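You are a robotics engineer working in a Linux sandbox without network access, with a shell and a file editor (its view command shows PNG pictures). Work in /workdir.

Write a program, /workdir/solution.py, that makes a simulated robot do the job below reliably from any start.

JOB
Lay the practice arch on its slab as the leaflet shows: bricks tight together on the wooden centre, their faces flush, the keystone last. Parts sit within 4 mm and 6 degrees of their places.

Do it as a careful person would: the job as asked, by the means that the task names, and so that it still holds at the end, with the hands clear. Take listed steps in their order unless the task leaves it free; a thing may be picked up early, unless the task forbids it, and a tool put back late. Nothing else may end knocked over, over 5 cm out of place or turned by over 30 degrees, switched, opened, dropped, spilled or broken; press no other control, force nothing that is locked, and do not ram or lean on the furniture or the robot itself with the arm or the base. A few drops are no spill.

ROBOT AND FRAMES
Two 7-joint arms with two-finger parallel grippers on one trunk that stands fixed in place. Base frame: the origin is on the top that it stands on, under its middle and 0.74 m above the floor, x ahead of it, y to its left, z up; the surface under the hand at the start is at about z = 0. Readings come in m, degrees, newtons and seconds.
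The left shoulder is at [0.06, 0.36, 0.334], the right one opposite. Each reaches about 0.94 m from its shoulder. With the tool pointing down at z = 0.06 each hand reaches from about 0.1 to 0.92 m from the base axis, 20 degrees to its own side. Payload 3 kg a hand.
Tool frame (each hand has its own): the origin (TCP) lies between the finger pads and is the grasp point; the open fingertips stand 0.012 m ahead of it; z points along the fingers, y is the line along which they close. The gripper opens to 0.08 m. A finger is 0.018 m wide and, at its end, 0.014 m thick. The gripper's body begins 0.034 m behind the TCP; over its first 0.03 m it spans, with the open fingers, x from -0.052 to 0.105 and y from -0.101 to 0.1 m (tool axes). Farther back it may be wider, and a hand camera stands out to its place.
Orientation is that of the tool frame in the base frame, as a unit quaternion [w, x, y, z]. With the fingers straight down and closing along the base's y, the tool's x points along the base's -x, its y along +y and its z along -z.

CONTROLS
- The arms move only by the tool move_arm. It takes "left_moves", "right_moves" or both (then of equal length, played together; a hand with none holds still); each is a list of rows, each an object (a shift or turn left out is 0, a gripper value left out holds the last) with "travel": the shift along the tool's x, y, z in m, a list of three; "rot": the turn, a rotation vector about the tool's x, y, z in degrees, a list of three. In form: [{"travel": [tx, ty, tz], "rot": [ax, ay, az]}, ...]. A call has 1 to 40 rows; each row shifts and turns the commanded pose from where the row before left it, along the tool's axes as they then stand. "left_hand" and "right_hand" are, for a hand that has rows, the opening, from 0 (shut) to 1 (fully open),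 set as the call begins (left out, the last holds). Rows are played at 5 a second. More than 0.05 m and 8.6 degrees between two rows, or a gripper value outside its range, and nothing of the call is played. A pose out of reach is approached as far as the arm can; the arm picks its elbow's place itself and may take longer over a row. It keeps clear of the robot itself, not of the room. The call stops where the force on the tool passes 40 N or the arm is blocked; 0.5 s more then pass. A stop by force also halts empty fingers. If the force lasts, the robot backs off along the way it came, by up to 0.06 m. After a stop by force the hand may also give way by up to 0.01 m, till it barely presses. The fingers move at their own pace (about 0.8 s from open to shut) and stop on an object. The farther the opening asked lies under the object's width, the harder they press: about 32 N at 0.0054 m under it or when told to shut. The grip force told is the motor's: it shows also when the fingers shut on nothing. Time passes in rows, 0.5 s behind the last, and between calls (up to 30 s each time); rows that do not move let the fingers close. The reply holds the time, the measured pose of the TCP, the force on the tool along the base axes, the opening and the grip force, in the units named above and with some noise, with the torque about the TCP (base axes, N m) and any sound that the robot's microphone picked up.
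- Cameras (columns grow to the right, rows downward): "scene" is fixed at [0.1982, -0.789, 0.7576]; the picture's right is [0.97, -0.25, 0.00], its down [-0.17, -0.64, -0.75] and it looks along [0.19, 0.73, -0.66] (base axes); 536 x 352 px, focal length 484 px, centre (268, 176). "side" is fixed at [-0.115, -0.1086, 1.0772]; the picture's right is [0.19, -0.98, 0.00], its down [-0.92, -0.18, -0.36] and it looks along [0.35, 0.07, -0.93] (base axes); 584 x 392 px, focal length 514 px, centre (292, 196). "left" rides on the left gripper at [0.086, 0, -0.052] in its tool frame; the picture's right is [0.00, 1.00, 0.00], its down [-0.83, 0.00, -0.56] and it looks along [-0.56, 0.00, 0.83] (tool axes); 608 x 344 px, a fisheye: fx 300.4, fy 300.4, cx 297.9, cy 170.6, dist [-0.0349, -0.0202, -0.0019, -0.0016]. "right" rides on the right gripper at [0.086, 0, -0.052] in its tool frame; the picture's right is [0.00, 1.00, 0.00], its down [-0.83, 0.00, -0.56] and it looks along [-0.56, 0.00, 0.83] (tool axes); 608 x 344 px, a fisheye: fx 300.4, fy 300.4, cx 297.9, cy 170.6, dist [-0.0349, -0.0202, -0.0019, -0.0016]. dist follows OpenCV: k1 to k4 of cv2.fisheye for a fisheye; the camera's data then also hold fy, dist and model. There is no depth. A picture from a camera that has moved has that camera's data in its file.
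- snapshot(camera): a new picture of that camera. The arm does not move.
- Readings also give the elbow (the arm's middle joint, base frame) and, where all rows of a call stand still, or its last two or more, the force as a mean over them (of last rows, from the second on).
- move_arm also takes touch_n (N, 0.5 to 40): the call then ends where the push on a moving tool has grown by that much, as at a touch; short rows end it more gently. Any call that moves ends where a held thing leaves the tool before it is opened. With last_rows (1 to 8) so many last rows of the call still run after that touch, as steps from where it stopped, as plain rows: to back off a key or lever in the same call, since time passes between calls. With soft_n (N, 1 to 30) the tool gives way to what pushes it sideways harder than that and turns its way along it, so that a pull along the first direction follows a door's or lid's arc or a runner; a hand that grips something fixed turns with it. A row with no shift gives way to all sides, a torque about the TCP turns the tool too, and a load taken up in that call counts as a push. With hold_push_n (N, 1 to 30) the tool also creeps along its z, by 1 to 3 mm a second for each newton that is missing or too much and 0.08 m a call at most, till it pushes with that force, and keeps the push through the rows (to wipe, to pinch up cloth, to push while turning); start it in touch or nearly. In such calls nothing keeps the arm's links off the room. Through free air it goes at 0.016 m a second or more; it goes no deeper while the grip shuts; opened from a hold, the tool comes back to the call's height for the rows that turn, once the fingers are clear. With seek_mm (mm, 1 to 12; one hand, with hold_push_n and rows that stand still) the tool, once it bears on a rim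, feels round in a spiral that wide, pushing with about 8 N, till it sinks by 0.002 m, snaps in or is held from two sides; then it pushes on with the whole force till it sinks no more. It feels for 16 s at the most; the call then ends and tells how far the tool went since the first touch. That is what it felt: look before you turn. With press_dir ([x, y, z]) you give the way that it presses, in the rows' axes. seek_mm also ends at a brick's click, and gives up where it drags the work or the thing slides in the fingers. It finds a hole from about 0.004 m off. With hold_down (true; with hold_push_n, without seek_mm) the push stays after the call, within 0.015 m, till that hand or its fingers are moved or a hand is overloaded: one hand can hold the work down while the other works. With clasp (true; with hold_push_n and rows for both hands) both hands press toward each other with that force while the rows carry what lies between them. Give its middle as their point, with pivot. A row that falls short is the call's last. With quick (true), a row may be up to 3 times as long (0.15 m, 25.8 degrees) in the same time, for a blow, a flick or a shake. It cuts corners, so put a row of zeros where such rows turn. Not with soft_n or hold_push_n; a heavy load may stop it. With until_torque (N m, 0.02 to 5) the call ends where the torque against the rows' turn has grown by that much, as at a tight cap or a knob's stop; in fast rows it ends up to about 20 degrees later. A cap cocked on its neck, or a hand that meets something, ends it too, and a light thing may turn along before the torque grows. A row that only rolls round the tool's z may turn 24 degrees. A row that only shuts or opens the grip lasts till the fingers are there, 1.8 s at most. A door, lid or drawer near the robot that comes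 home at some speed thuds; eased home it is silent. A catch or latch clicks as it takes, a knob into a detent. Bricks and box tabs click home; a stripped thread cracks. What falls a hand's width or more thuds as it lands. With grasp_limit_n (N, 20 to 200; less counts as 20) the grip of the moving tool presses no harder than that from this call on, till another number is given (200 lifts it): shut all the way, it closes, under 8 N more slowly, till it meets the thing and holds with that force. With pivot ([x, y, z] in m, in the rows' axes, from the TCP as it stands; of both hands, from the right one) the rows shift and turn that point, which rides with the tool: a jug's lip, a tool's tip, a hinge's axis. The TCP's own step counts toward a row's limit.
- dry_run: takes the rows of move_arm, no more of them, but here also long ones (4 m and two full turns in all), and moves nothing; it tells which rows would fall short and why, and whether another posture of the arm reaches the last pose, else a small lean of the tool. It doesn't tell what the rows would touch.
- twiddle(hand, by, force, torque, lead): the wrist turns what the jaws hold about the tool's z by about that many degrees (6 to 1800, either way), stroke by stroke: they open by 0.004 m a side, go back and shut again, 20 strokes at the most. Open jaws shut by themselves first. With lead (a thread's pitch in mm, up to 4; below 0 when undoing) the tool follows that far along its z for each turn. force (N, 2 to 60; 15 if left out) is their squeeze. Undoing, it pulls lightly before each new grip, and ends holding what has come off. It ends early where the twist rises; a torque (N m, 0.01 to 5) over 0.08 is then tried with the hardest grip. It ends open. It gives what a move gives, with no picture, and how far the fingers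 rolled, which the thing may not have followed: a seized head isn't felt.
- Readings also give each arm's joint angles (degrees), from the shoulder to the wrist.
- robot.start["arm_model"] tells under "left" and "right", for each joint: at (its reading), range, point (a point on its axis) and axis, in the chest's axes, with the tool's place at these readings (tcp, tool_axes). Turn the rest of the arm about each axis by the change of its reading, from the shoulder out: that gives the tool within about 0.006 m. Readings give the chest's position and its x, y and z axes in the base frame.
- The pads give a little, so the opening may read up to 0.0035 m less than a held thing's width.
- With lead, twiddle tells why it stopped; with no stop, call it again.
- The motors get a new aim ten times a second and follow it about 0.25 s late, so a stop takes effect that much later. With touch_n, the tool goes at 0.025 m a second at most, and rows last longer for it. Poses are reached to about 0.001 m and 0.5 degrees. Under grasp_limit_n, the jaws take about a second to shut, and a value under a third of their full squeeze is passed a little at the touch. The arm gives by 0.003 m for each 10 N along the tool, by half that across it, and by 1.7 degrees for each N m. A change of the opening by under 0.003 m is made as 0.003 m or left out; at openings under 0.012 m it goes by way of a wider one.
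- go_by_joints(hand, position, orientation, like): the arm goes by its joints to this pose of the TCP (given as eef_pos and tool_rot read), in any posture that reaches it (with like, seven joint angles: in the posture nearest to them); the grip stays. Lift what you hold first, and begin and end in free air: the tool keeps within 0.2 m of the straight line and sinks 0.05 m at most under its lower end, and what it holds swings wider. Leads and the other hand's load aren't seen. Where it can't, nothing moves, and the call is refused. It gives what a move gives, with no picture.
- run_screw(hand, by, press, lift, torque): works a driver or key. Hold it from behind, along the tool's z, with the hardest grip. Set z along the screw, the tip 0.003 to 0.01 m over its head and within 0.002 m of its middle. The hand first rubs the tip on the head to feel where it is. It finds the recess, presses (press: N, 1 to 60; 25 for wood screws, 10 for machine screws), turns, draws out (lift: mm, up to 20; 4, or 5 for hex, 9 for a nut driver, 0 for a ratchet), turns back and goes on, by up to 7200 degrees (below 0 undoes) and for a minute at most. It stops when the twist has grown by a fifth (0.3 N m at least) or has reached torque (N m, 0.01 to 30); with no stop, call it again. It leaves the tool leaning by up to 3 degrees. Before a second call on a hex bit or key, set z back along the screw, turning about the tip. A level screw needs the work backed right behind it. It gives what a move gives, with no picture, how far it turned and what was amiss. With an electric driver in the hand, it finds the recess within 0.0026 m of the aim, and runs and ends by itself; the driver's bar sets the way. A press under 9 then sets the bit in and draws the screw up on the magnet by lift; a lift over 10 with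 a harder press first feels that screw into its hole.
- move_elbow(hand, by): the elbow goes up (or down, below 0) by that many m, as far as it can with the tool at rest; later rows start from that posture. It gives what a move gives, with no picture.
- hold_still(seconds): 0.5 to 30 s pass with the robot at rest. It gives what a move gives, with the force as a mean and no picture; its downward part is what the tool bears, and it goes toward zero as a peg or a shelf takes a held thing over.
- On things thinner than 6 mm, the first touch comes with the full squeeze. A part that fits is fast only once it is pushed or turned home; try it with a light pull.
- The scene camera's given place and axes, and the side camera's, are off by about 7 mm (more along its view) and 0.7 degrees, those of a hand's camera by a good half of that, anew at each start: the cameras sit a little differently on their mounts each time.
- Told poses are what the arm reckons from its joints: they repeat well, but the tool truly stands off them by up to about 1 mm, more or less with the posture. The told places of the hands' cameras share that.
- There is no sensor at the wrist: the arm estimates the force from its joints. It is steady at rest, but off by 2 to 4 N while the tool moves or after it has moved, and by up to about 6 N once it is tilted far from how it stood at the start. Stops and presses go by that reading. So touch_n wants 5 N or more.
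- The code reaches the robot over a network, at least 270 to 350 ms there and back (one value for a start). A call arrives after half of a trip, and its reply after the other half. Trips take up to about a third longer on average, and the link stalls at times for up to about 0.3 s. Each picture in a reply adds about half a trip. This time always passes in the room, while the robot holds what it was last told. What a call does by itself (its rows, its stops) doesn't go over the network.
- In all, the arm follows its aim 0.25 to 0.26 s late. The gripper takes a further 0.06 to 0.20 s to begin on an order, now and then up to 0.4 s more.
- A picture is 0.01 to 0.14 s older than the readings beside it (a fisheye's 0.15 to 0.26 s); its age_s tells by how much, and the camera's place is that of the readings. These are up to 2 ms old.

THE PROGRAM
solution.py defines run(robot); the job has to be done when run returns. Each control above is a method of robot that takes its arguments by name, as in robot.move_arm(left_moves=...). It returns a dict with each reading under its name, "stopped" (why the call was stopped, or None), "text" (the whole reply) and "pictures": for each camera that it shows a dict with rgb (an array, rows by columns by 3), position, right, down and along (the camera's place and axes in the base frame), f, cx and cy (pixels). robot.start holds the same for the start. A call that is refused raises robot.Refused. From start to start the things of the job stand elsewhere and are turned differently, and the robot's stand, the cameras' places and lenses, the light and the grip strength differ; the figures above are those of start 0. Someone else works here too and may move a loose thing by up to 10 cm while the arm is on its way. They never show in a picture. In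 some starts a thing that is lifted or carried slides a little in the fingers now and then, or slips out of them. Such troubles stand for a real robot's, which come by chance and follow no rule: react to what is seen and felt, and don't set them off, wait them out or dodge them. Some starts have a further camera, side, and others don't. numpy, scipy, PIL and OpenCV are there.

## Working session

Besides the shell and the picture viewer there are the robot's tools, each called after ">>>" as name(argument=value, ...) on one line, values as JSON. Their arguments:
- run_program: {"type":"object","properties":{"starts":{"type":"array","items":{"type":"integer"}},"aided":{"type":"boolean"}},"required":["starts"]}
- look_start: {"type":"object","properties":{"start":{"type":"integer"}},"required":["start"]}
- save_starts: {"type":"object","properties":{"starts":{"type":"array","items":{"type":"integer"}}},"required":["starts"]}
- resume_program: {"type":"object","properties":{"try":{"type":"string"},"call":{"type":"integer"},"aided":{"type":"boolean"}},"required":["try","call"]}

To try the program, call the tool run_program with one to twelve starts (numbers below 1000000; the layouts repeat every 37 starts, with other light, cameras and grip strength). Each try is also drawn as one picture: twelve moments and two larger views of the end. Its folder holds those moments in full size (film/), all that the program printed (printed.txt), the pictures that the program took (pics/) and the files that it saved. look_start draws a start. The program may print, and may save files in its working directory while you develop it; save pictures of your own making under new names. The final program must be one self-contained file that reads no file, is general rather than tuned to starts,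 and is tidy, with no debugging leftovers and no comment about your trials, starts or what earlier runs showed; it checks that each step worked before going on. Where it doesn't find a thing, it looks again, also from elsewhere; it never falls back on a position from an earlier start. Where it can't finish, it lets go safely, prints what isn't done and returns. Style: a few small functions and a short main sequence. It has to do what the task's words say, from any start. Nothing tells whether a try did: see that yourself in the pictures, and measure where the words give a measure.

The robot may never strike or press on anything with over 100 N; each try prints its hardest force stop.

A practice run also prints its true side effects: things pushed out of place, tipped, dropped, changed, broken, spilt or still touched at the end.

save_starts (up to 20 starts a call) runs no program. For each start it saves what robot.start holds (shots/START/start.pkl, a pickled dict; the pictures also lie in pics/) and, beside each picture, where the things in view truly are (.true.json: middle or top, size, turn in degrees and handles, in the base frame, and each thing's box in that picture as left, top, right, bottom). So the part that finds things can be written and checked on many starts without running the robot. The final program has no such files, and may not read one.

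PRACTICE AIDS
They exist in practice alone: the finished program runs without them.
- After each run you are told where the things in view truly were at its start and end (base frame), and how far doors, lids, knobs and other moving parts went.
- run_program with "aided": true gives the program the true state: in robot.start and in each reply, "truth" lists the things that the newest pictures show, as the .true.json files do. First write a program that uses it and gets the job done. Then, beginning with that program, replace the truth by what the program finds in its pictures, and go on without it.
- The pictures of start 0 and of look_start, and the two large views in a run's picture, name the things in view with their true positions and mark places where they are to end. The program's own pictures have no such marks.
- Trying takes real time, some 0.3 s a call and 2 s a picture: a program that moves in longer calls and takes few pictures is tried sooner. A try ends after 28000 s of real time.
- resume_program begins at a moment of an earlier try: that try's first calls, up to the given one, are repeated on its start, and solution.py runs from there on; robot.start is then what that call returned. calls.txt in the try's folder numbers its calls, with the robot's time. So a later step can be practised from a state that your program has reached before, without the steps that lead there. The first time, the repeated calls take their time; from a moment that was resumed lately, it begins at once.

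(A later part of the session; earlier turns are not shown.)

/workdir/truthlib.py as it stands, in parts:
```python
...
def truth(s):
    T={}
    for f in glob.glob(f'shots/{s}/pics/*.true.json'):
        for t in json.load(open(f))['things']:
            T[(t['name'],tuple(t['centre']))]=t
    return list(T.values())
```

View /workdir/v/a.png

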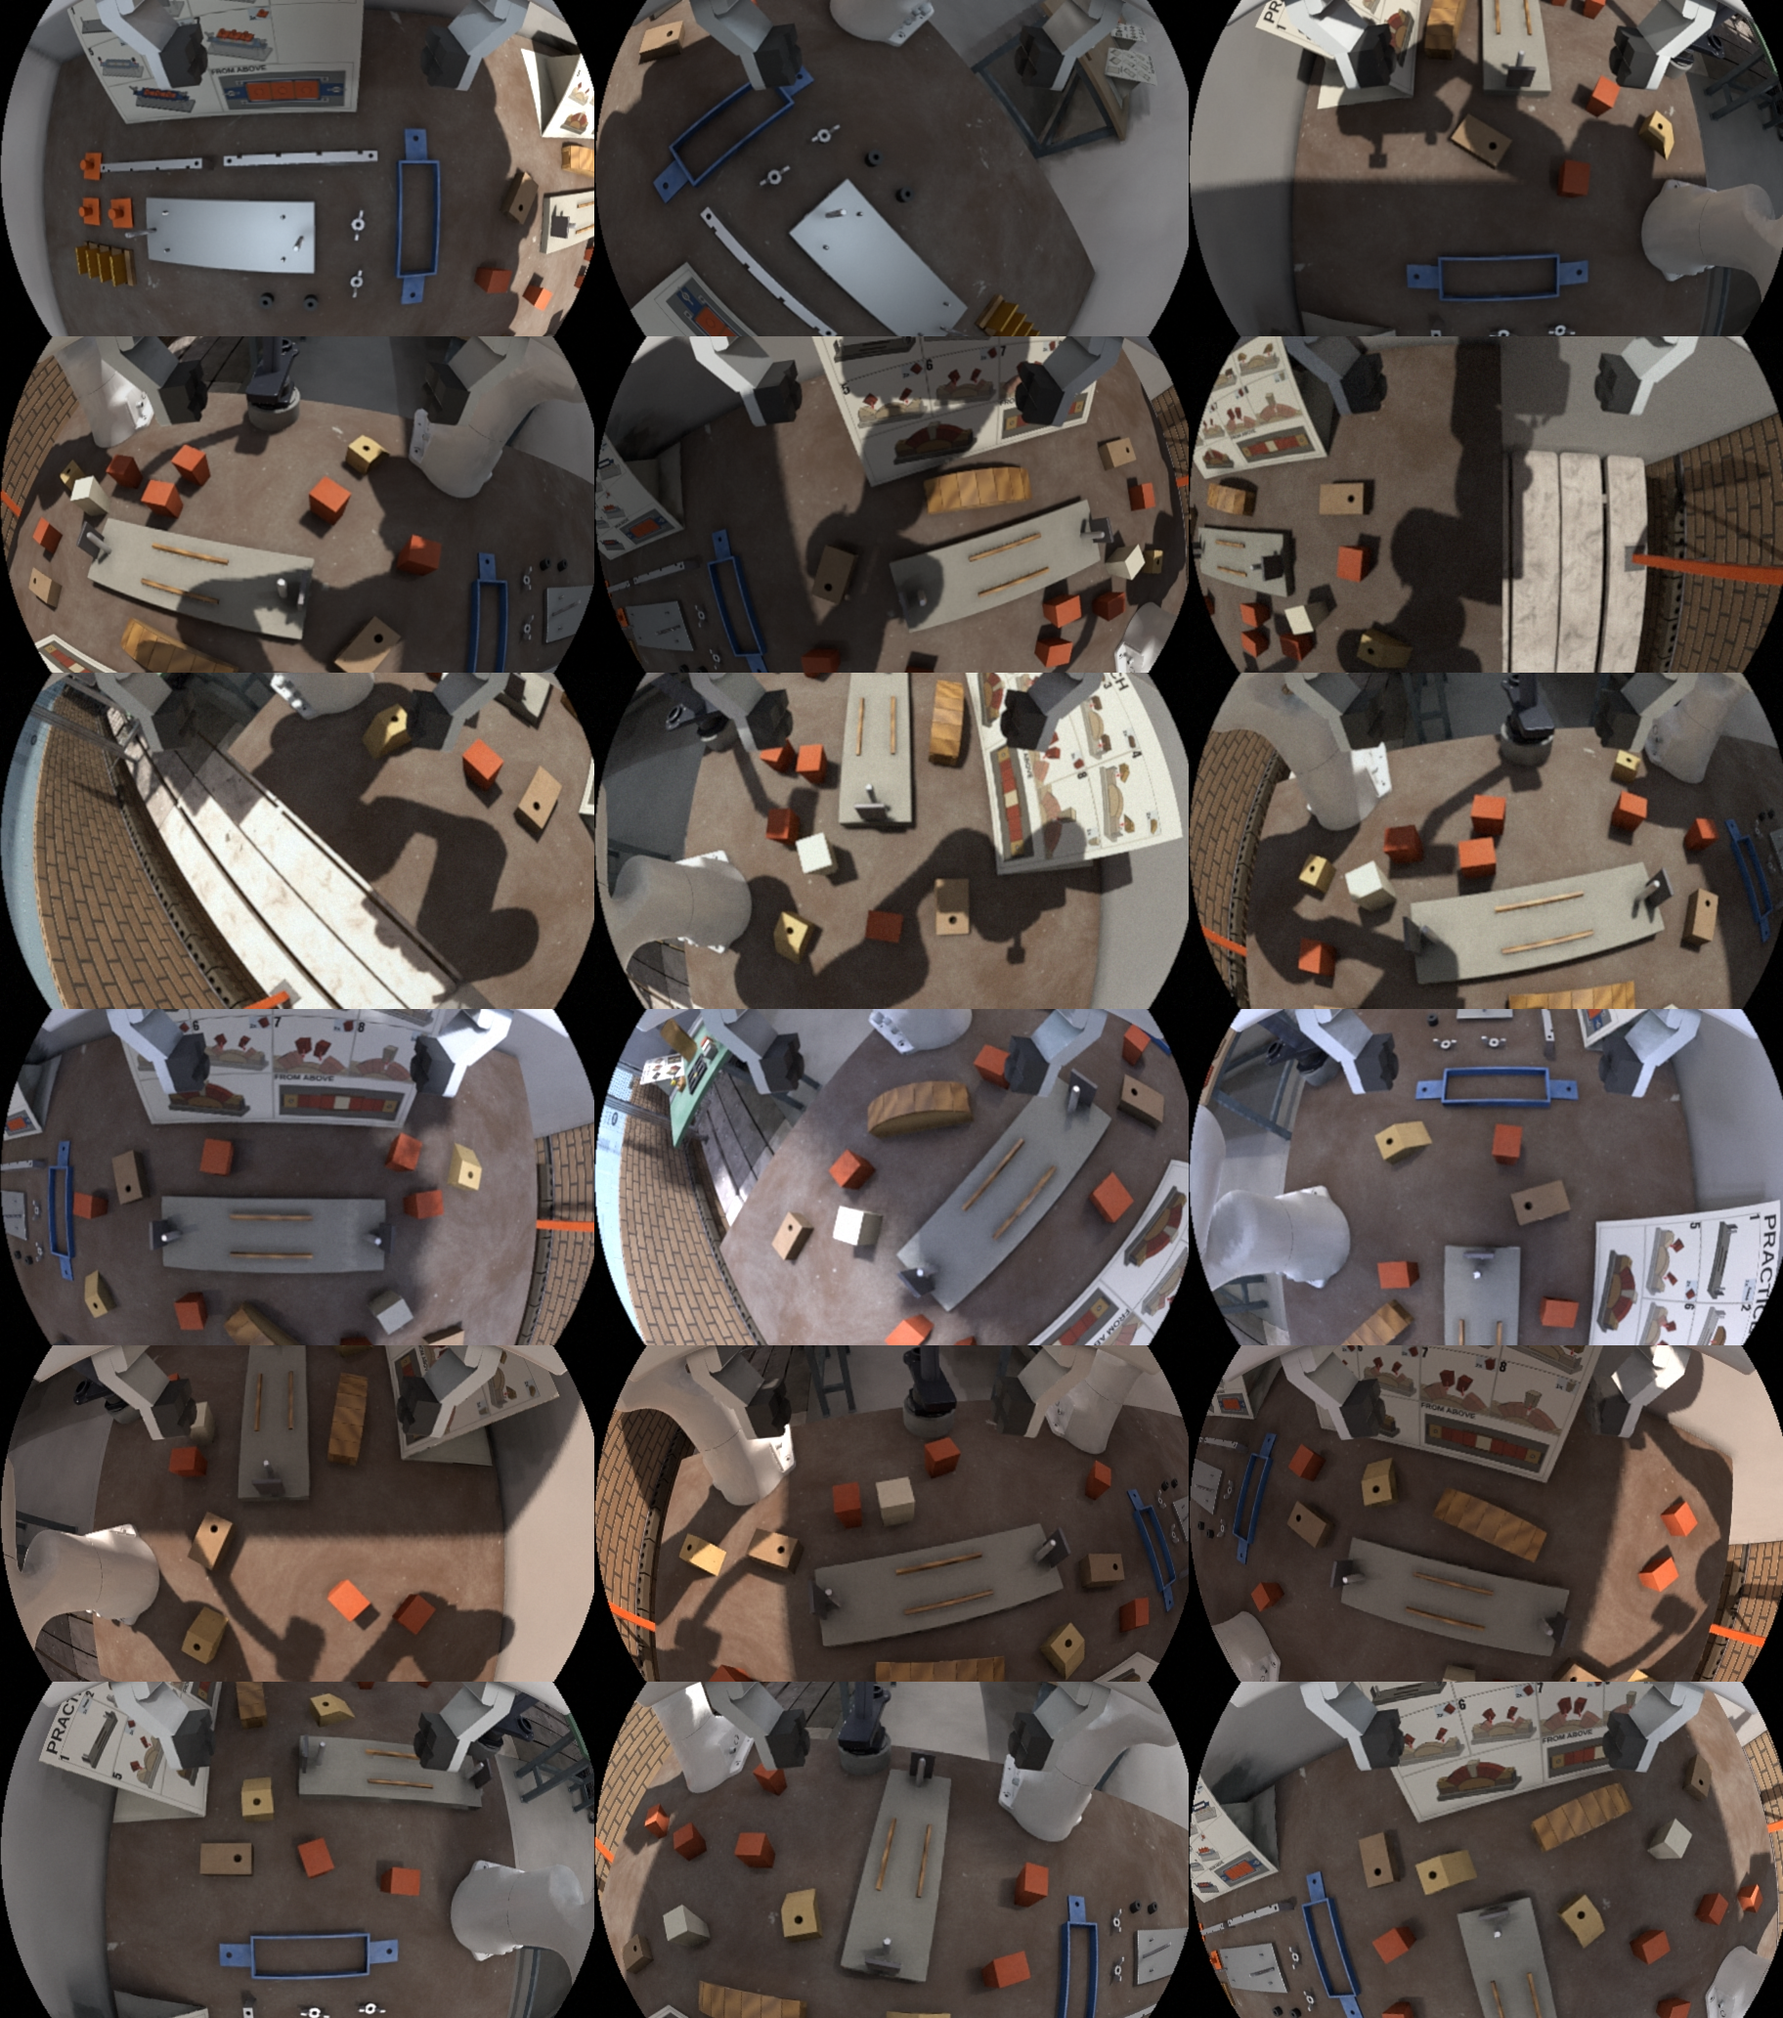

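```bash
cd /workdir && ls && cat base_explore.py && cat meas.py && cat truthlib.py && cat montage.py
```

```text
base_explore.py
handfit.py
meas.npy
meas.py
montage.py
pics
runs
shots
solution.py
start0
truthlib.py
v
import numpy as np, pickle, time, cv2
from scipy.spatial.transform import Rotation as Rot
def pose(r,h):
    q=r[h+'_tool_rot']; return np.array(r[h+'_eef_pos'],float), Rot.from_quat([q[1],q[2],q[3],q[0]]).as_matrix()
def rows_to(p0,R0,p1,R1,step=.04,turn=7.5):
    rv=Rot.from_matrix(R0.T@R1).as_rotvec()
    n=int(max(1,np.ceil(np.linalg.norm(p1-p0)/step),np.ceil(np.degrees(np.linalg.norm(rv))/turn)))
    rows=[];R=R0
    for i in range(n):
        rows.append({'travel':(R.T@(p1-p0)/n).tolist(),'rot':np.degrees(rv/n).tolist()})
        R=R@Rot.from_rotvec(rv/n).as_matrix()
    return rows
DOWN=np.diag([-1.,1,-1])
def down(yaw,pitch=0):
    return Rot.from_euler('z',yaw,degrees=True).as_matrix()@DOWN@Rot.from_euler('y',pitch,degrees=True).as_matrix()
class B:
    def __init__(s,robot): s.robot=robot; s.r=robot.start; s.n=0; s.log=[]
    def go(s,h,p,R,**k):
        p0,R0=pose(s.r,h); rows=rows_to(p0,R0,np.array(p,float),R)
        for i in range(0,len(rows),40):
            t=time.time()
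            s.r=s.robot.move_arm(**{h+'_moves':rows[i:i+40]},**k)
        p2,R2=pose(s.r,h)
        print('go',h,np.round(p,3),'err',np.round((p2-p)*1000,1),round(np.degrees(Rot.from_matrix(R2.T@R).magnitude()),2),s.r['stopped'],s.r['time'],list(s.r.get('pictures',{})),round(time.time()-t,2),s.r[h+'_joint angles'])
    def look(s,h,cam,tgt,yaw):
        # camera at cam looking at tgt; yaw = heading when looking straight down
        cam=np.array(cam,float); a=np.array(tgt)-cam; a/=np.linalg.norm(a)
        y=np.array([-np.sin(np.radians(yaw)),np.cos(np.radians(yaw)),0]); y-=a*(a@y); y/=np.linalg.norm(y)
        C=np.column_stack([y,np.cross(a,y),a])
        T=np.array([[0,1,0],[-.829,0,-.559],[-.559,0,.829]]).T
        R=Rot.from_matrix(C@T.T).as_matrix()
        s.go(h,cam-R@np.array([.086,0,-.052]),R)
        s.r=s.robot.hold_still(seconds=.5)
        return s.snap(h)
    def snap(s,h):
        t=time.time()
        r=s.robot.snapshot(camera=h)
        s.log.append({'hand':h,'pic':r['pictures'][h],'pose':pose(s.r,h),'reading':{k:v for k,v in s.r.items() if k not in('pictures',)},'truth':r.get('truth')}); print('snap',len(s.log)-1,round(time.time()-t,2),r.get('time'))
        return r
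    def save(s): pickle.dump(s.log,open('log.pkl','wb'))
import numpy as np, cv2, pickle, sys
from scipy.spatial.transform import Rotation as Rot
from scipy.spatial import ConvexHull
from scipy.optimize import least_squares
L=pickle.load(open('runs/005_start0/log.pkl','rb'))
def proj(pic,R,C,P):
    q=(P-C)@R; r=np.hypot(q[:,0],q[:,1])+1e-12; th=np.arctan2(r,q[:,2]); k=pic['dist']
    d=th*(1+k[0]*th**2+k[1]*th**4+k[2]*th**6+k[3]*th**8)
    return np.column_stack([pic['f']*d*q[:,0]/r+pic['cx'],pic['f']*d*q[:,1]/r+pic['cy']]),th
S0=dict(bw0=25.7,bw1=38,bh=55,bd=46,kw0=25.7,kw1=41.6,kh=71,kd=46,pl=78,ph=34,pd=46,phx=19,phr=6,sl=78,sh=39,sd=46,st=39,shx=19,shr=6,s0=.5,
 L=344,W=110,H=26,px=140,pr=5,pz=86,pz2=89,pr2=3,e0=161,e1=166.5,ew=40,ez=82.5,rl=110,r0=24,r1=29,rz=30.5,cR=115,ca=12.857,ch=67,cd=46,cl=161)
def prism(prof,y0,y1):
    n=len(prof); V=np.array([[x,y,z] for y in(y0,y1) for x,z in prof],float)
    return V
def box(x0,x1,y0,y1,z0,z1): return prism([(x0,z0),(x1,z0),(x1,z1),(x0,z1)],y0,y1)
def ring(x,r,z,n=48): a=np.arange(n)*2*np.pi/n; return np.column_stack([x+r*np.cos(a),r*np.sin(a),z+0*a])
def shapes(s):
    g=type('o',(),s); o={}
    o['brick']=[prism([(-g.bw0/2,0),(g.bw0/2,0),(g.bw1/2,g.bh),(-g.bw1/2,g.bh)],-g.bd/2,g.bd/2)],[]
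    o['key']=[prism([(-g.kw0/2,0),(g.kw0/2,0),(g.kw1/2,g.kh),(-g.kw1/2,g.kh)],-g.kd/2,g.kd/2)],[]
    o['pier']=[box(-g.pl/2,g.pl/2,-g.pd/2,g.pd/2,0,g.ph)],[ring(g.phx,g.phr,g.ph,24)]
    o['skew']=[prism([(-g.sl/2,0),(g.sl/2,0),(g.sl/2,g.sh),(g.sl/2-g.st,g.sh)],-g.sd/2,g.sd/2)],[ring(g.shx,g.shr,g.sh,24)]
    sol=[box(-g.L/2,g.L/2,-g.W/2,g.W/2,0,g.H)]
    for k in(1,-1):
        sol+=[box(k*g.e0,k*g.e1,-g.ew/2,g.ew/2,g.H,g.ez),box(-g.rl/2,g.rl/2,k*g.r0,k*g.r1,g.H,g.rz),np.vstack([ring(k*g.px,g.pr,g.H),ring(k*g.px,g.pr,g.pz),ring(k*g.px,g.pr2,g.pz2)])]
    o['slab']=sol,[]
    a=np.radians(g.ca); Rv=g.cR/np.cos(a/2)
    top=[(Rv*np.sin(t),g.ch-g.cR+Rv*np.cos(t)) for t in a*np.arange(3.5,-4,-1)]
    o['centre']=[prism([(-g.cl/2,0),(g.cl/2,0)]+top,-g.cd/2,g.cd/2)],[]
    return o
def topo(V):
    H=ConvexHull(V); E=[]
    for i,(sx,nb) in enumerate(zip(H.simplices,H.neighbors)):
        for k,j in enumerate(nb):
            c=H.equations[i,:3]@H.equations[j,:3]
            if j>i and c<1-1e-7: E.append((*np.delete(sx,k),H.equations[i,:3],H.equations[j,:3],c))
    return E,np.unique(np.round(H.equations,6),axis=0)
B=[('slab',.328,.003,-91),('centre',.43,-.122,-87),('pier',.489,-.279,-103),('skew',.193,-.101,-49),('brick',.159,.039,-56),('brick',.188,.183,3),('brick',.21,-.187,78),('brick',.408,-.298,49),('key',.467,-.367,94)]
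views=[l for l in L[:27]]
keys=list(S0)
def unpack(x):
    s=dict(zip(keys,x[:len(keys)])); x=x[len(keys):]
    b=x[:3*len(B)].reshape(-1,3); x=x[3*len(B):]
    return s,b,x[:10],x[10:].reshape(-1,6)
def cam(v,m,e):
    p=dict(v['pic']); R=Rot.from_matrix(np.column_stack([p['right'],p['down'],p['along']])).as_matrix()
    p['f']=p['f']+m[6]; p['cx']+=m[7]; p['cy']+=m[8]
    return p,Rot.from_rotvec(e[3:]/1000).as_matrix()@R@Rot.from_rotvec(m[3:6]/1000).as_matrix(),p['position']+R@m[:3]/1000+e[:3]/1000+[0,0,m[9]/1000]
def RT(b): return Rot.from_euler('z',b[2],degrees=True).as_matrix(),np.array([b[0],b[1],0])/1000
def allV(s,b):
    sh=shapes(s); out=[]
    for (k,*_),bb in zip(B,b):
        R,t=RT(bb)
        for V in sh[k][0]+sh[k][1]: out.append(V@R.T/1000+t)
    return out
def samples(s,b):
    sh=shapes(s); off=0; S=[]; planes=[]
    for (k,*_),bb in zip(B,b):
        R,t=RT(bb)
        for V in sh[k][0]:
            E,pl=topo(V); n=pl[:,:3]@R.T; planes.append(np.column_stack([n,pl[:,3]/1000-n@t]))
            for i,j,n1,n2,c in E:
                ln=np.linalg.norm(V[i]-V[j]); m=max(1,int(ln/3))
                low=max(V[i,2],V[j,2])<.1
                for f in (np.arange(m)+.5)/m: S.append((off+i,off+j,f,*(R@n1),*(R@n2),c,low))
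            off+=len(V)
        for V in sh[k][1]:
            for i in range(len(V)): S.append((off+i,off+(i+1)%len(V),.5,0,0,1,0,0,1,0,0))
            off+=len(V)
    return np.array(S),planes
def hidden(P,C,planes):
    h=np.zeros(len(P),bool)
    for pl in planes:
        a=P@pl[:,:3].T+pl[:,3]+.0003; d=(C-P)@pl[:,:3].T+1e-15
        t=-a/d
        h|=np.where(d<0,t,0).max(1).clip(0)<np.where(d>0,t,1).min(1).clip(None,1)
    return h
def match(x,reach,draw=None):
    s,b,m,e=unpack(x); S,planes=samples(s,b); V=np.vstack(allV(s,b)); I,J=S[:,0].astype(int),S[:,1].astype(int)
    P=V[I]+(V[J]-V[I])*S[:,2:3]; T=V[J]-V[I]; T/=np.linalg.norm(T,axis=1)[:,None]; out=[]
    for vi,v in enumerate(views):
        p,R,C=cam(v,m,e[vi]); D=C-P; D/=np.linalg.norm(D,axis=1)[:,None]
        f1,f2=(S[:,3:6]*D).sum(1),(S[:,6:9]*D).sum(1)
        uv,th=proj(p,R,C,P)
        ok=np.where(S[:,9]>.95,f1*f2<0,(np.maximum(f1,f2)>.1)&~((np.minimum(f1,f2)>0)&(np.minimum(f1,f2)<.1)))&(th<.9)&(uv[:,1]>8)&(uv[:,1]<336)&~((uv[:,1]>245)&(abs(abs(uv[:,0]-298)-150)<62))
        ok[ok]=~hidden(P[ok],C,planes); idx=np.where(ok)[0]; uv=uv[idx]
        t=proj(p,R,C,P[idx]+T[idx]*1e-4)[0]-uv; t/=np.linalg.norm(t,axis=1)[:,None]; n=t[:,::-1]*[1,-1]
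        d=np.arange(-reach-1,reach+1.01,.25); im=cv2.GaussianBlur(p['rgb'].astype(np.float32),(0,0),.6)
        pr=0
        for k in(-1,0,1):
            q=(uv[:,None]+n[:,None]*d[None,:,None]+t[:,None]*k).astype(np.float32); pr=pr+cv2.remap(im,q[...,0],q[...,1],cv2.INTER_CUBIC)/3
        g=np.linalg.norm(pr[:,4:]-pr[:,:-4],axis=2); dd=d[2:-2]
        pk=(g[:,1:-1]>=g[:,2:])&(g[:,1:-1]>g[:,:-2]); sc=pk*np.minimum(g[:,1:-1],25)*np.exp(-dd[1:-1]**2/reach**2*1.5); k=sc.argmax(1)+1; r=np.arange(len(k))
        a,bb,c=g[r,k-1],g[r,k],g[r,k+1]; o=dd[k]+.25*.5*(a-c)/(a-2*bb+c-1e-9)
        w=np.clip((sc.max(1)-2)/10,0,1)*np.where(S[idx,10]>0,.4,1); o=np.where(w>0,o,0)
        out.append((I[idx],J[idx],S[idx,2:3],uv+n*o[:,None],n,w))
        if draw and vi in draw:
            z=4; im=cv2.resize(p['rgb'][...,::-1],None,fx=z,fy=z,interpolation=cv2.INTER_CUBIC)
            for u,oo,ww in zip(uv,o,w): cv2.circle(im,tuple(np.round((u+.5)*z-.5).astype(int)),1,(255,0,0) if ww==0 else (0,255,0) if abs(oo)<.5 else (0,0,255),-1)
            cv2.imwrite(f'v/m{vi}.png',im[::-1,::-1])
    return out
def res(x,M,x0):
    s,b,m,e=unpack(x); V=np.vstack(allV(s,b)); r=[]
    for vi,(I,J,f,uv,n,w) in enumerate(M):
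        p,R,C=cam(views[vi],m,e[vi]); r.append(((proj(p,R,C,V[I]+(V[J]-V[I])*f)[0]-uv)*n).sum(1)*w)
    return np.concatenate(r)
if __name__=='__main__':
    x=np.r_[[S0[k] for k in keys],np.array([(b[1]*1000,b[2]*1000,b[3]) for b in B]).ravel(),np.zeros(10+6*len(views))]
    x0=x.copy()
    for it,reach in enumerate([12,12,10,8,6,6,5,4,4,3,3,2,2,2,1.5,1.5,1.5]):
        M=match(x,reach)
        sig=np.r_[np.full(len(keys),.001 if it<3 else 3),np.full(3*len(B),.01 if it<2 else 5),[5]*3,[10]*3,[.001 if it<7 else 2]*3,.001 if it<7 else 1,np.tile([.02]*3+[.05]*3,len(views))*(1 if it<7 else 3)]
        r=res(x,M,x0); Jm=np.column_stack([(res(x+np.eye(len(x))[k]*1e-3,M,x0)-r)/1e-3 for k in range(len(x))]); dx=0*x
        for _ in range(5):
            w=1/(1+((r+Jm@dx)/(reach/5))**2)
            dx=-np.linalg.solve((Jm.T*w)@Jm+np.diag(1/sig**2),(Jm.T*w)@r+(x-x0)/sig**2)
        x=x+dx
        print(it,len(r),np.median(abs(r)).round(3),unpack(x)[2].round(2),flush=True)
    s,b,m,e=unpack(x); print({k:round(float(v),2) for k,v in s.items()}); print(b.round(1)); print(e.std(0).round(2))
    match(x,2,range(27)); np.save('meas.npy',x)
    for l in L[::5]:
        p,R=l['pose']; c=l['pic']; print(l['hand'],((c['position']-p)@R*1000).round(1),(c['along']@R).round(4),(c['right']@R).round(4))
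import json,glob,numpy as np
def truth(s):
    T={}
    for f in glob.glob(f'shots/{s}/pics/*.true.json'):
        for t in json.load(open(f))['things']:
            T[(t['name'],tuple(t['centre']))]=t
    return list(T.values())
import sys, cv2, numpy as np
def montage(files, cols, scale, out):
    ims=[cv2.imread(f) for f in files]
    ims=[cv2.resize(i,None,fx=scale,fy=scale,interpolation=cv2.INTER_CUBIC) for i in ims]
    h=max(i.shape[0] for i in ims); w=max(i.shape[1] for i in ims)
    rows=(len(ims)+cols-1)//cols
    M=np.zeros((rows*h,cols*w,3),np.uint8)
    for k,i in enumerate(ims):
        M[k//cols*h:k//cols*h+i.shape[0],k%cols*w:k%cols*w+i.shape[1]]=i
    cv2.imwrite(out,M)
if __name__=='__main__':
    montage(sys.argv[4:],int(sys.argv[2]),float(sys.argv[3]),sys.argv[1])
```

```bash
cd /workdir && cat solution.py && ls runs && ls runs/007_start0 runs/007_start0/pics && cat shots/0/pics/000_left.true.json | head -60
```

```text
import numpy as np, pickle, time, cv2
from scipy.spatial.transform import Rotation as Rot
def pose(r,h):
    q=r[h+'_tool_rot']; return np.array(r[h+'_eef_pos'],float), Rot.from_quat([q[1],q[2],q[3],q[0]]).as_matrix()
def rows_to(p0,R0,p1,R1,step=.04,turn=7.5):
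    rv=Rot.from_matrix(R0.T@R1).as_rotvec()
    n=int(max(1,np.ceil(np.linalg.norm(p1-p0)/step),np.ceil(np.degrees(np.linalg.norm(rv))/turn)))
    rows=[];R=R0
    for i in range(n):
        rows.append({'travel':(R.T@(p1-p0)/n).tolist(),'rot':np.degrees(rv/n).tolist()})
        R=R@Rot.from_rotvec(rv/n).as_matrix()
    return rows
DOWN=np.diag([-1.,1,-1])
def down(yaw,pitch=0):
    return Rot.from_euler('z',yaw,degrees=True).as_matrix()@DOWN@Rot.from_euler('y',pitch,degrees=True).as_matrix()
class B:
    def __init__(s,robot): s.robot=robot; s.r=robot.start; s.n=0; s.log=[]
    def go(s,h,p,R,**k):
        p0,R0=pose(s.r,h); rows=rows_to(p0,R0,np.array(p,float),R)
        for i in range(0,len(rows),40):
            t=time.time()
            s.r=s.robot.move_arm(**{h+'_moves':rows[i:i+40]},**k)
        p2,R2=pose(s.r,h)
        print('go',h,np.round(p,3),'err',np.round((p2-p)*1000,1),round(np.degrees(Rot.from_matrix(R2.T@R).magnitude()),2),s.r['stopped'],s.r['time'],list(s.r.get('pictures',{})),round(time.time()-t,2),s.r[h+'_joint angles'])
    def look(s,h,cam,tgt,yaw):
        # camera at cam looking at tgt; yaw = heading when looking straight down
        cam=np.array(cam,float); a=np.array(tgt)-cam; a/=np.linalg.norm(a)
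        y=np.array([-np.sin(np.radians(yaw)),np.cos(np.radians(yaw)),0]); y-=a*(a@y); y/=np.linalg.norm(y)
        C=np.column_stack([y,np.cross(a,y),a])
        T=np.array([[0,1,0],[-.829,0,-.559],[-.559,0,.829]]).T
        R=Rot.from_matrix(C@T.T).as_matrix()
        s.go(h,cam-R@np.array([.086,0,-.052]),R)
        s.r=s.robot.hold_still(seconds=.5)
        return s.snap(h)
    def snap(s,h):
        t=time.time()
        r=s.robot.snapshot(camera=h)
        s.log.append({'hand':h,'pic':r['pictures'][h],'pose':pose(s.r,h),'reading':{k:v for k,v in s.r.items() if k not in('pictures',)},'truth':r.get('truth')}); print('snap',len(s.log)-1,round(time.time()-t,2),r.get('time'))
        return r
    def save(s): pickle.dump(s.log,open('log.pkl','wb'))
def run(robot):
    b=B(robot)
    for h in('left','right'):
        p,R=pose(b.r,h); b.go(h,[min(p[0],.48),p[1],.38],R)
    for h,s in(('left',1),('right',-1)):
        b.go(h,[.40,s*.6,.38],down(0))
    for h,s in(('left',1),('right',-1)):
        b.look(h,[.42,s*.55,.45],[.45,s*.58,0],0)
        b.look(h,[.42,s*.55,.40],[.22,s*.62,0],-s*130)
        b.look(h,[.40,s*.33,.45],[.38,s*.25,0],-s*90)
        b.look(h,[.42,s*.12,.40],[.2,s*.1,0],-s*170)
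        b.look(h,[.42,s*.08,.45],[.47,s*.08,0],-s*15)
        b.go(h,[.35,s*.6,.38],down(-s*30))
    b.save()
002_start1
004_start0
005_start0
006_start0
007_start0
007_start1
007_start13
007_start17
007_start2
007_start23
007_start3
007_start4
007_start5
007_start6
007_start7
007_start8
runs/007_start0:
calls.txt
film
film.png
log.pkl
pics
printed.txt
solution.py

runs/007_start0/pics:
000_left.json
000_left.png
000_right.json
000_right.png
000_scene.json
000_scene.png
000_side.json
000_side.png
009_left.json
009_left.png
013_left.json
013_left.png
017_left.json
017_left.png
020_left.json
020_left.png
025_left.json
025_left.png
030_right.json
030_right.png
034_right.json
034_right.png
038_right.json
038_right.png
041_right.json
041_right.png
046_right.json
046_right.png
{"time_s": 0.0, "things": [{"name": "arch slab", "centre": [0.328, 0.003, 0.045], "size": [0.344, 0.11, 0.089], "yaw": -91.0, "tilt": 0, "foot_top_z": [0.0, 0.089], "box": [16, -122, 465, 19]}, {"name": "arch centre", "centre": [0.43, -0.122, 0.034], "size": [0.161, 0.046, 0.067], "yaw": -87.0, "tilt": 0, "foot_top_z": [0.0, 0.067], "box": [38, -66, 197, 42]}, {"name": "pier brick", "centre": [0.589, 0.314, 0.017], "size": [0.078, 0.046, 0.034], "yaw": 80.0, "tilt": 0, "foot_top_z": [0.0, 0.034], "box": [452, 93, 523, 154]}, {"name": "skewback", "centre": [0.108, 0.225, 0.019], "size": [0.078, 0.046, 0.039], "yaw": -83.0, "tilt": 0, "foot_top_z": [0.0, 0.039]}, {"name": "pier brick", "centre": [0.489, -0.279, 0.017], "size": [0.078, 0.046, 0.034], "yaw": -103.0, "tilt": 0, "foot_top_z": [0.0, 0.034], "box": [6, 24, 70, 100]}, {"name": "skewback", "centre": [0.193, -0.101, 0.019], "size": [0.078, 0.046, 0.039], "yaw": -49.0, "tilt": 0, "foot_top_z": [0.0, 0.039]}, {"name": "arch brick", "centre": [0.159,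 0.039, 0.028], "size": [0.038, 0.046, 0.055], "yaw": -56.0, "tilt": 0, "foot_top_z": [0.0, 0.055]}, {"name": "arch brick", "centre": [0.188, 0.183, 0.028], "size": [0.038, 0.046, 0.055], "yaw": 3.0, "tilt": 0, "foot_top_z": [0.0, 0.055]}, {"name": "arch brick", "centre": [0.201, 0.303, 0.028], "size": [0.038, 0.046, 0.055], "yaw": 158.0, "tilt": 0, "foot_top_z": [0.0, 0.055]}, {"name": "arch brick", "centre": [0.21, -0.187, 0.028], "size": [0.038, 0.046, 0.055], "yaw": 78.0, "tilt": 0, "foot_top_z": [0.0, 0.055]}, {"name": "arch brick", "centre": [0.408, -0.298, 0.028], "size": [0.038, 0.046, 0.055], "yaw": 49.0, "tilt": 0, "foot_top_z": [0.0, 0.055], "box": [5, -21, 54, 51]}, {"name": "arch brick", "centre": [0.082, -0.211, 0.028], "size": [0.038, 0.046, 0.055], "yaw": 142.0, "tilt": 0, "foot_top_z": [0.0, 0.055]}, {"name": "keystone", "centre": [0.467, -0.367, 0.036], "size": [0.042, 0.046, 0.071], "yaw": 94.0, "tilt": 0, "foot_top_z": [0.0, 0.071], "box": [-5, 37, 27, 91]}, {"name": "leaflet", "centre": [0.622, 0.007, 0.133], "size": [0.42, 0.193, 0.265], "yaw": -88.0, "tilt": 0, "foot_top_z": [0.0, 0.265], "box": [6, 67, 498, 374]}]}
```

```bash
cd /workdir && python montage.py v/a.png 2 1.4 runs/007_start0/pics/0{09,13,17,20,25}_left.png runs/007_start0/pics/0{30,34,38,41,46}_right.png && ls start0/pics runs/004_start0/pics
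```

```text
runs/004_start0/pics:
000_left.json
000_left.png
000_right.json
000_right.png
000_scene.json
000_scene.png
000_side.json
000_side.png
003_left.json
003_left.png
006_left.json
006_left.png
008_left.json
008_left.png
010_left.json
010_left.png
013_left.json
013_left.png
016_left.json
016_left.png
019_left.json
019_left.png
021_left.json
021_left.png
023_left.json
023_left.png
026_left.json
026_left.png

start0/pics:
000_left.json
000_left.png
000_right.json
000_right.png
000_scene.json
000_scene.png
000_side.json
000_side.png
```

View /workdir/v/a.png

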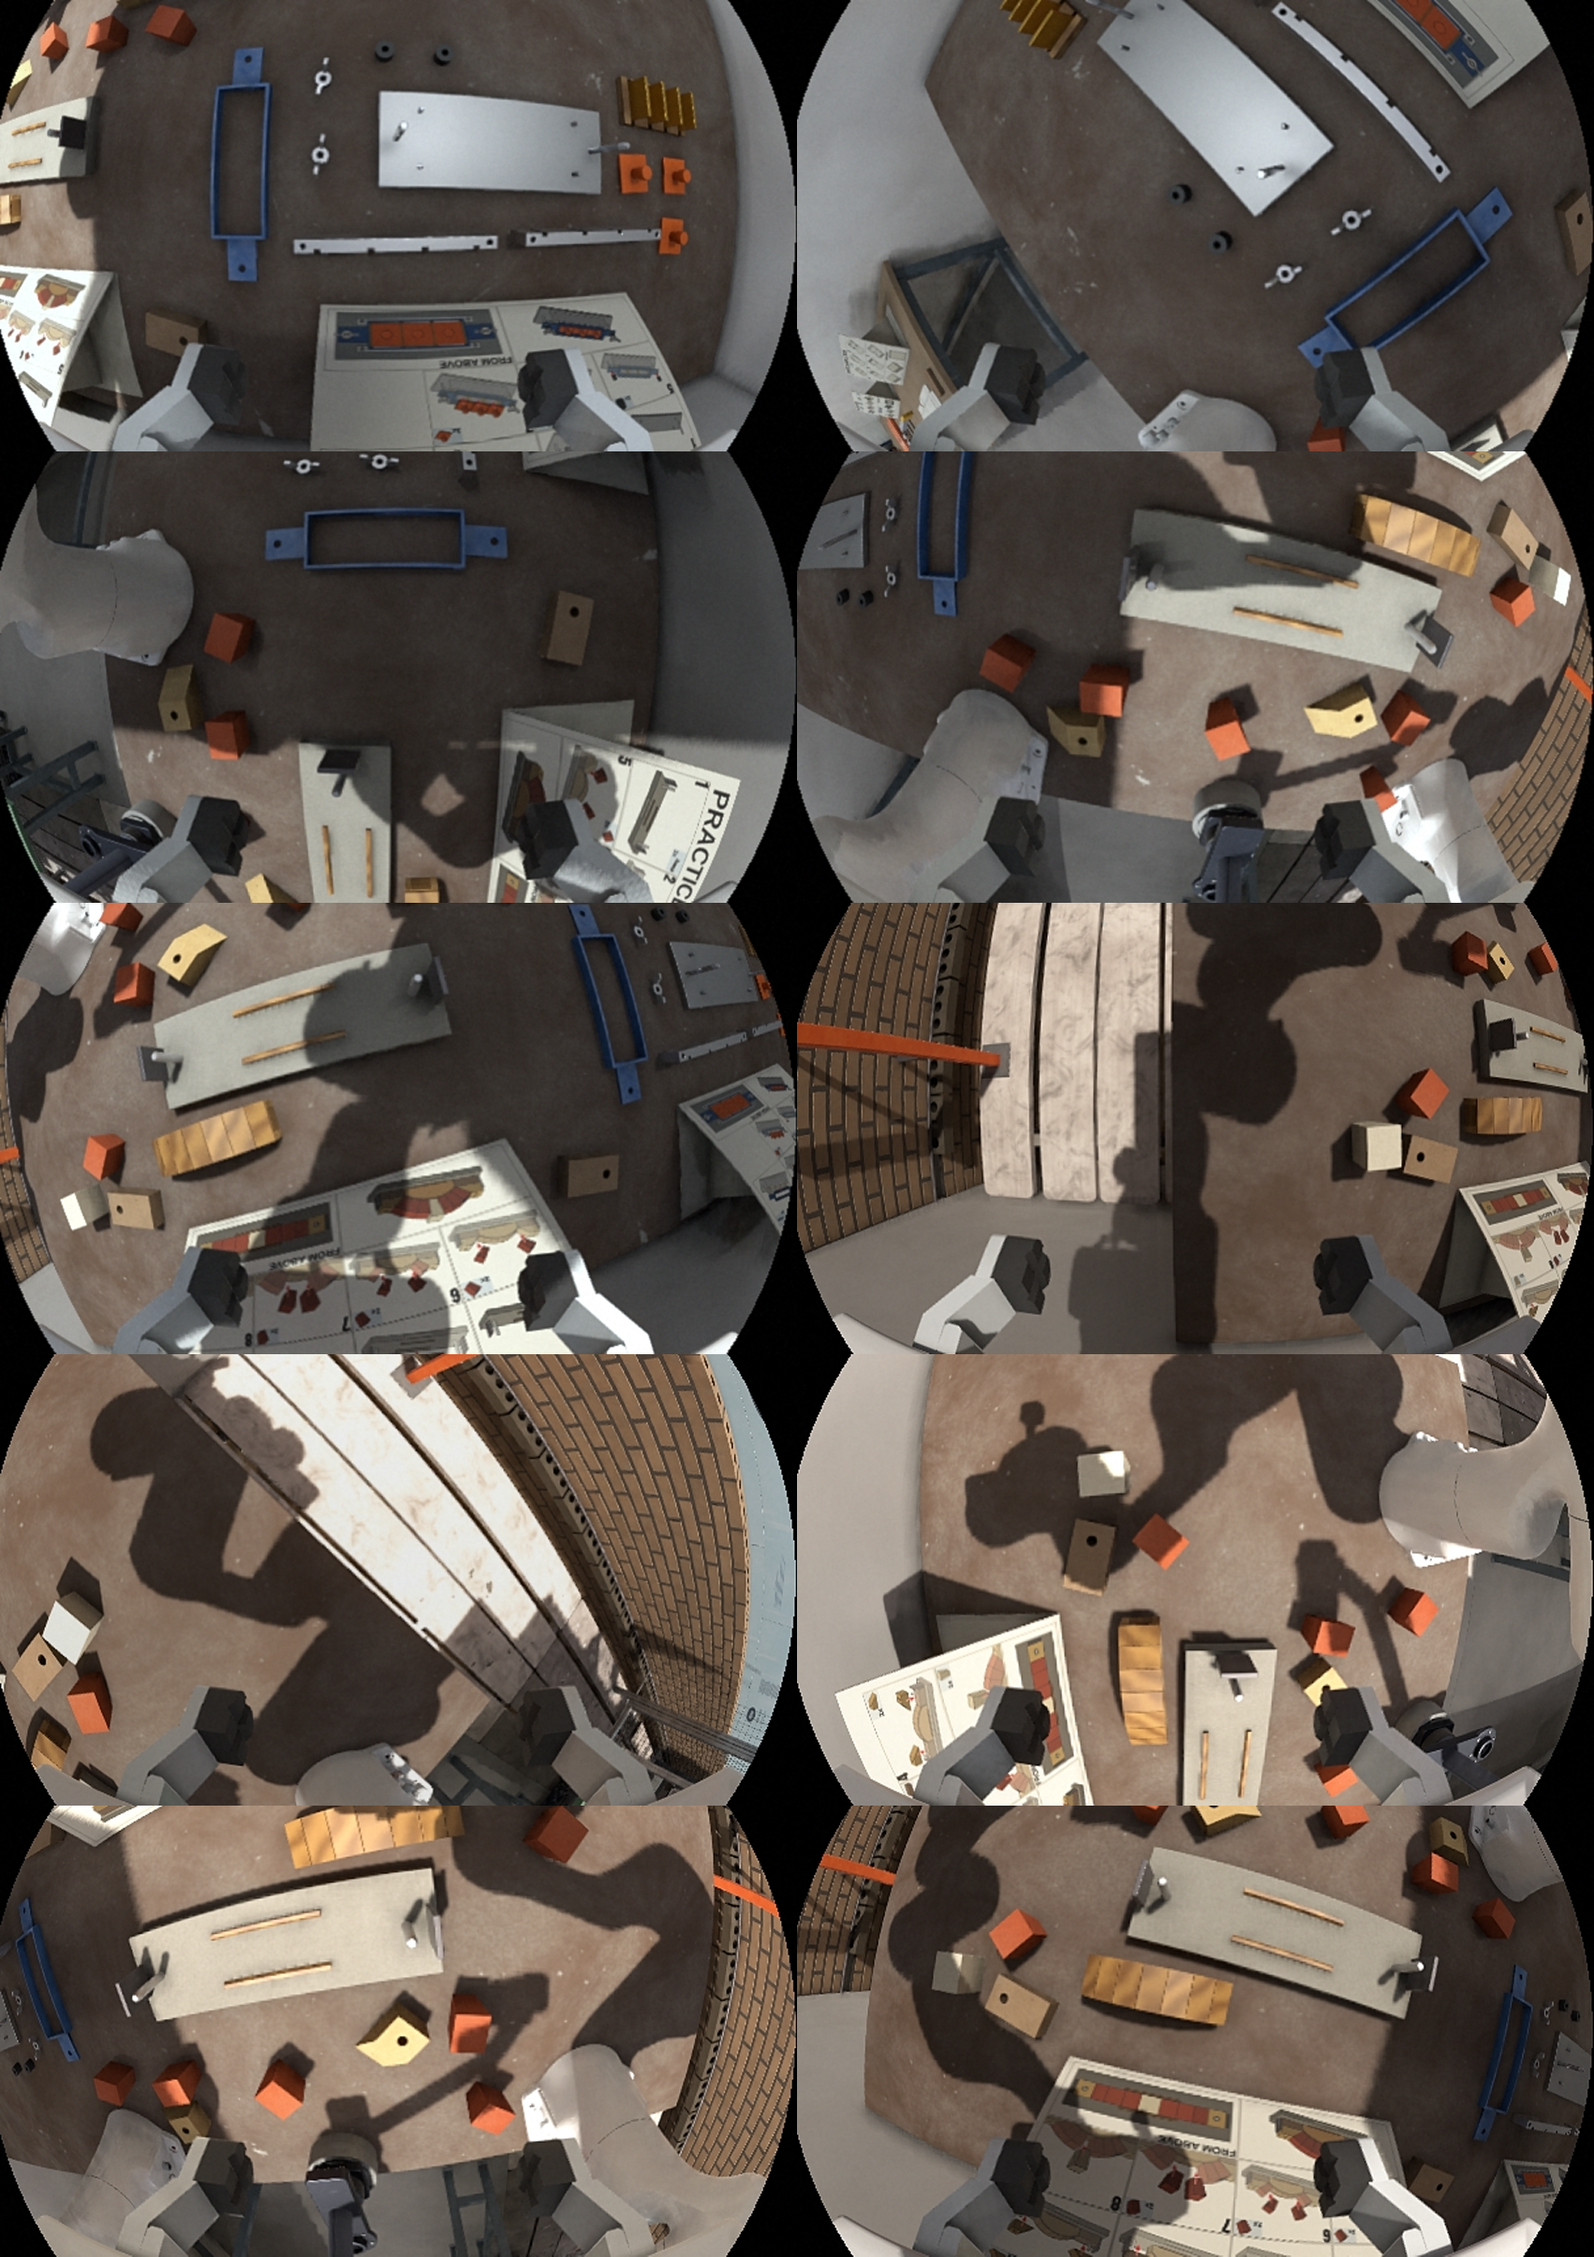

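View /workdir/start0/pics/000_scene.png

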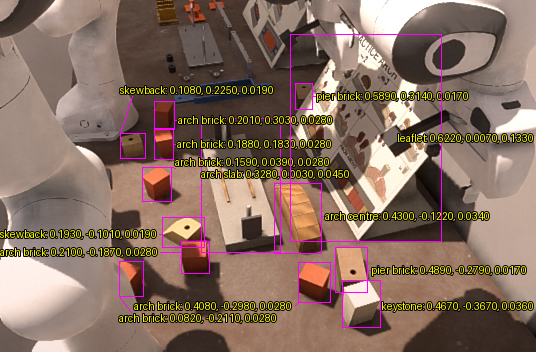

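```bash
cd /workdir && python montage.py v/a.png 2 1.5 runs/004_start0/pics/0{03,06,08,10}_left.png && cat > lay.py <<'E'
import numpy as np, cv2
from truthlib import truth
def rect(t):
    c=np.array(t['centre'][:2]); a=np.radians(t['yaw']); R=np.array([[np.cos(a),-np.sin(a)],[np.sin(a),np.cos(a)]])
    return c+(np.array([[1,1],[1,-1],[-1,-1],[-1,1]])*np.array(t['size'][:2])/2)@R.T
col={'arch slab':(128,128,128),'arch centre':(0,140,255),'pier brick':(60,100,150),'skewback':(0,200,200),'arch brick':(0,0,255),'keystone':(0,160,0),'leaflet':(255,0,0)}
ims=[]
for s in range(37):
    im=np.full((230,420,3),255,np.uint8)
    f=lambda p:np.round(np.array([210-p[...,1]*220,190-p[...,0]*220])).T.astype(np.int32)
    for t in truth(s):
        cv2.polylines(im,[f(rect(t))],True,col.get(t['name'],(200,200,0)),1)
    for y in(.36,-.36): cv2.circle(im,tuple(f(np.array([.06,y]))),15,(0,0,0),1)
    cv2.putText(im,str(s),(5,20),0,.6,(0,0,0)); cv2.rectangle(im,(0,0),(419,229),(0,0,0))
    ims.append(im)
ims+=[ims[0]*0]*3
cv2.imwrite('v/lay.png',np.vstack([np.hstack(ims[i:i+4]) for i in range(0,40,4)]))
E
python lay.py
```

```text
(no output)
```

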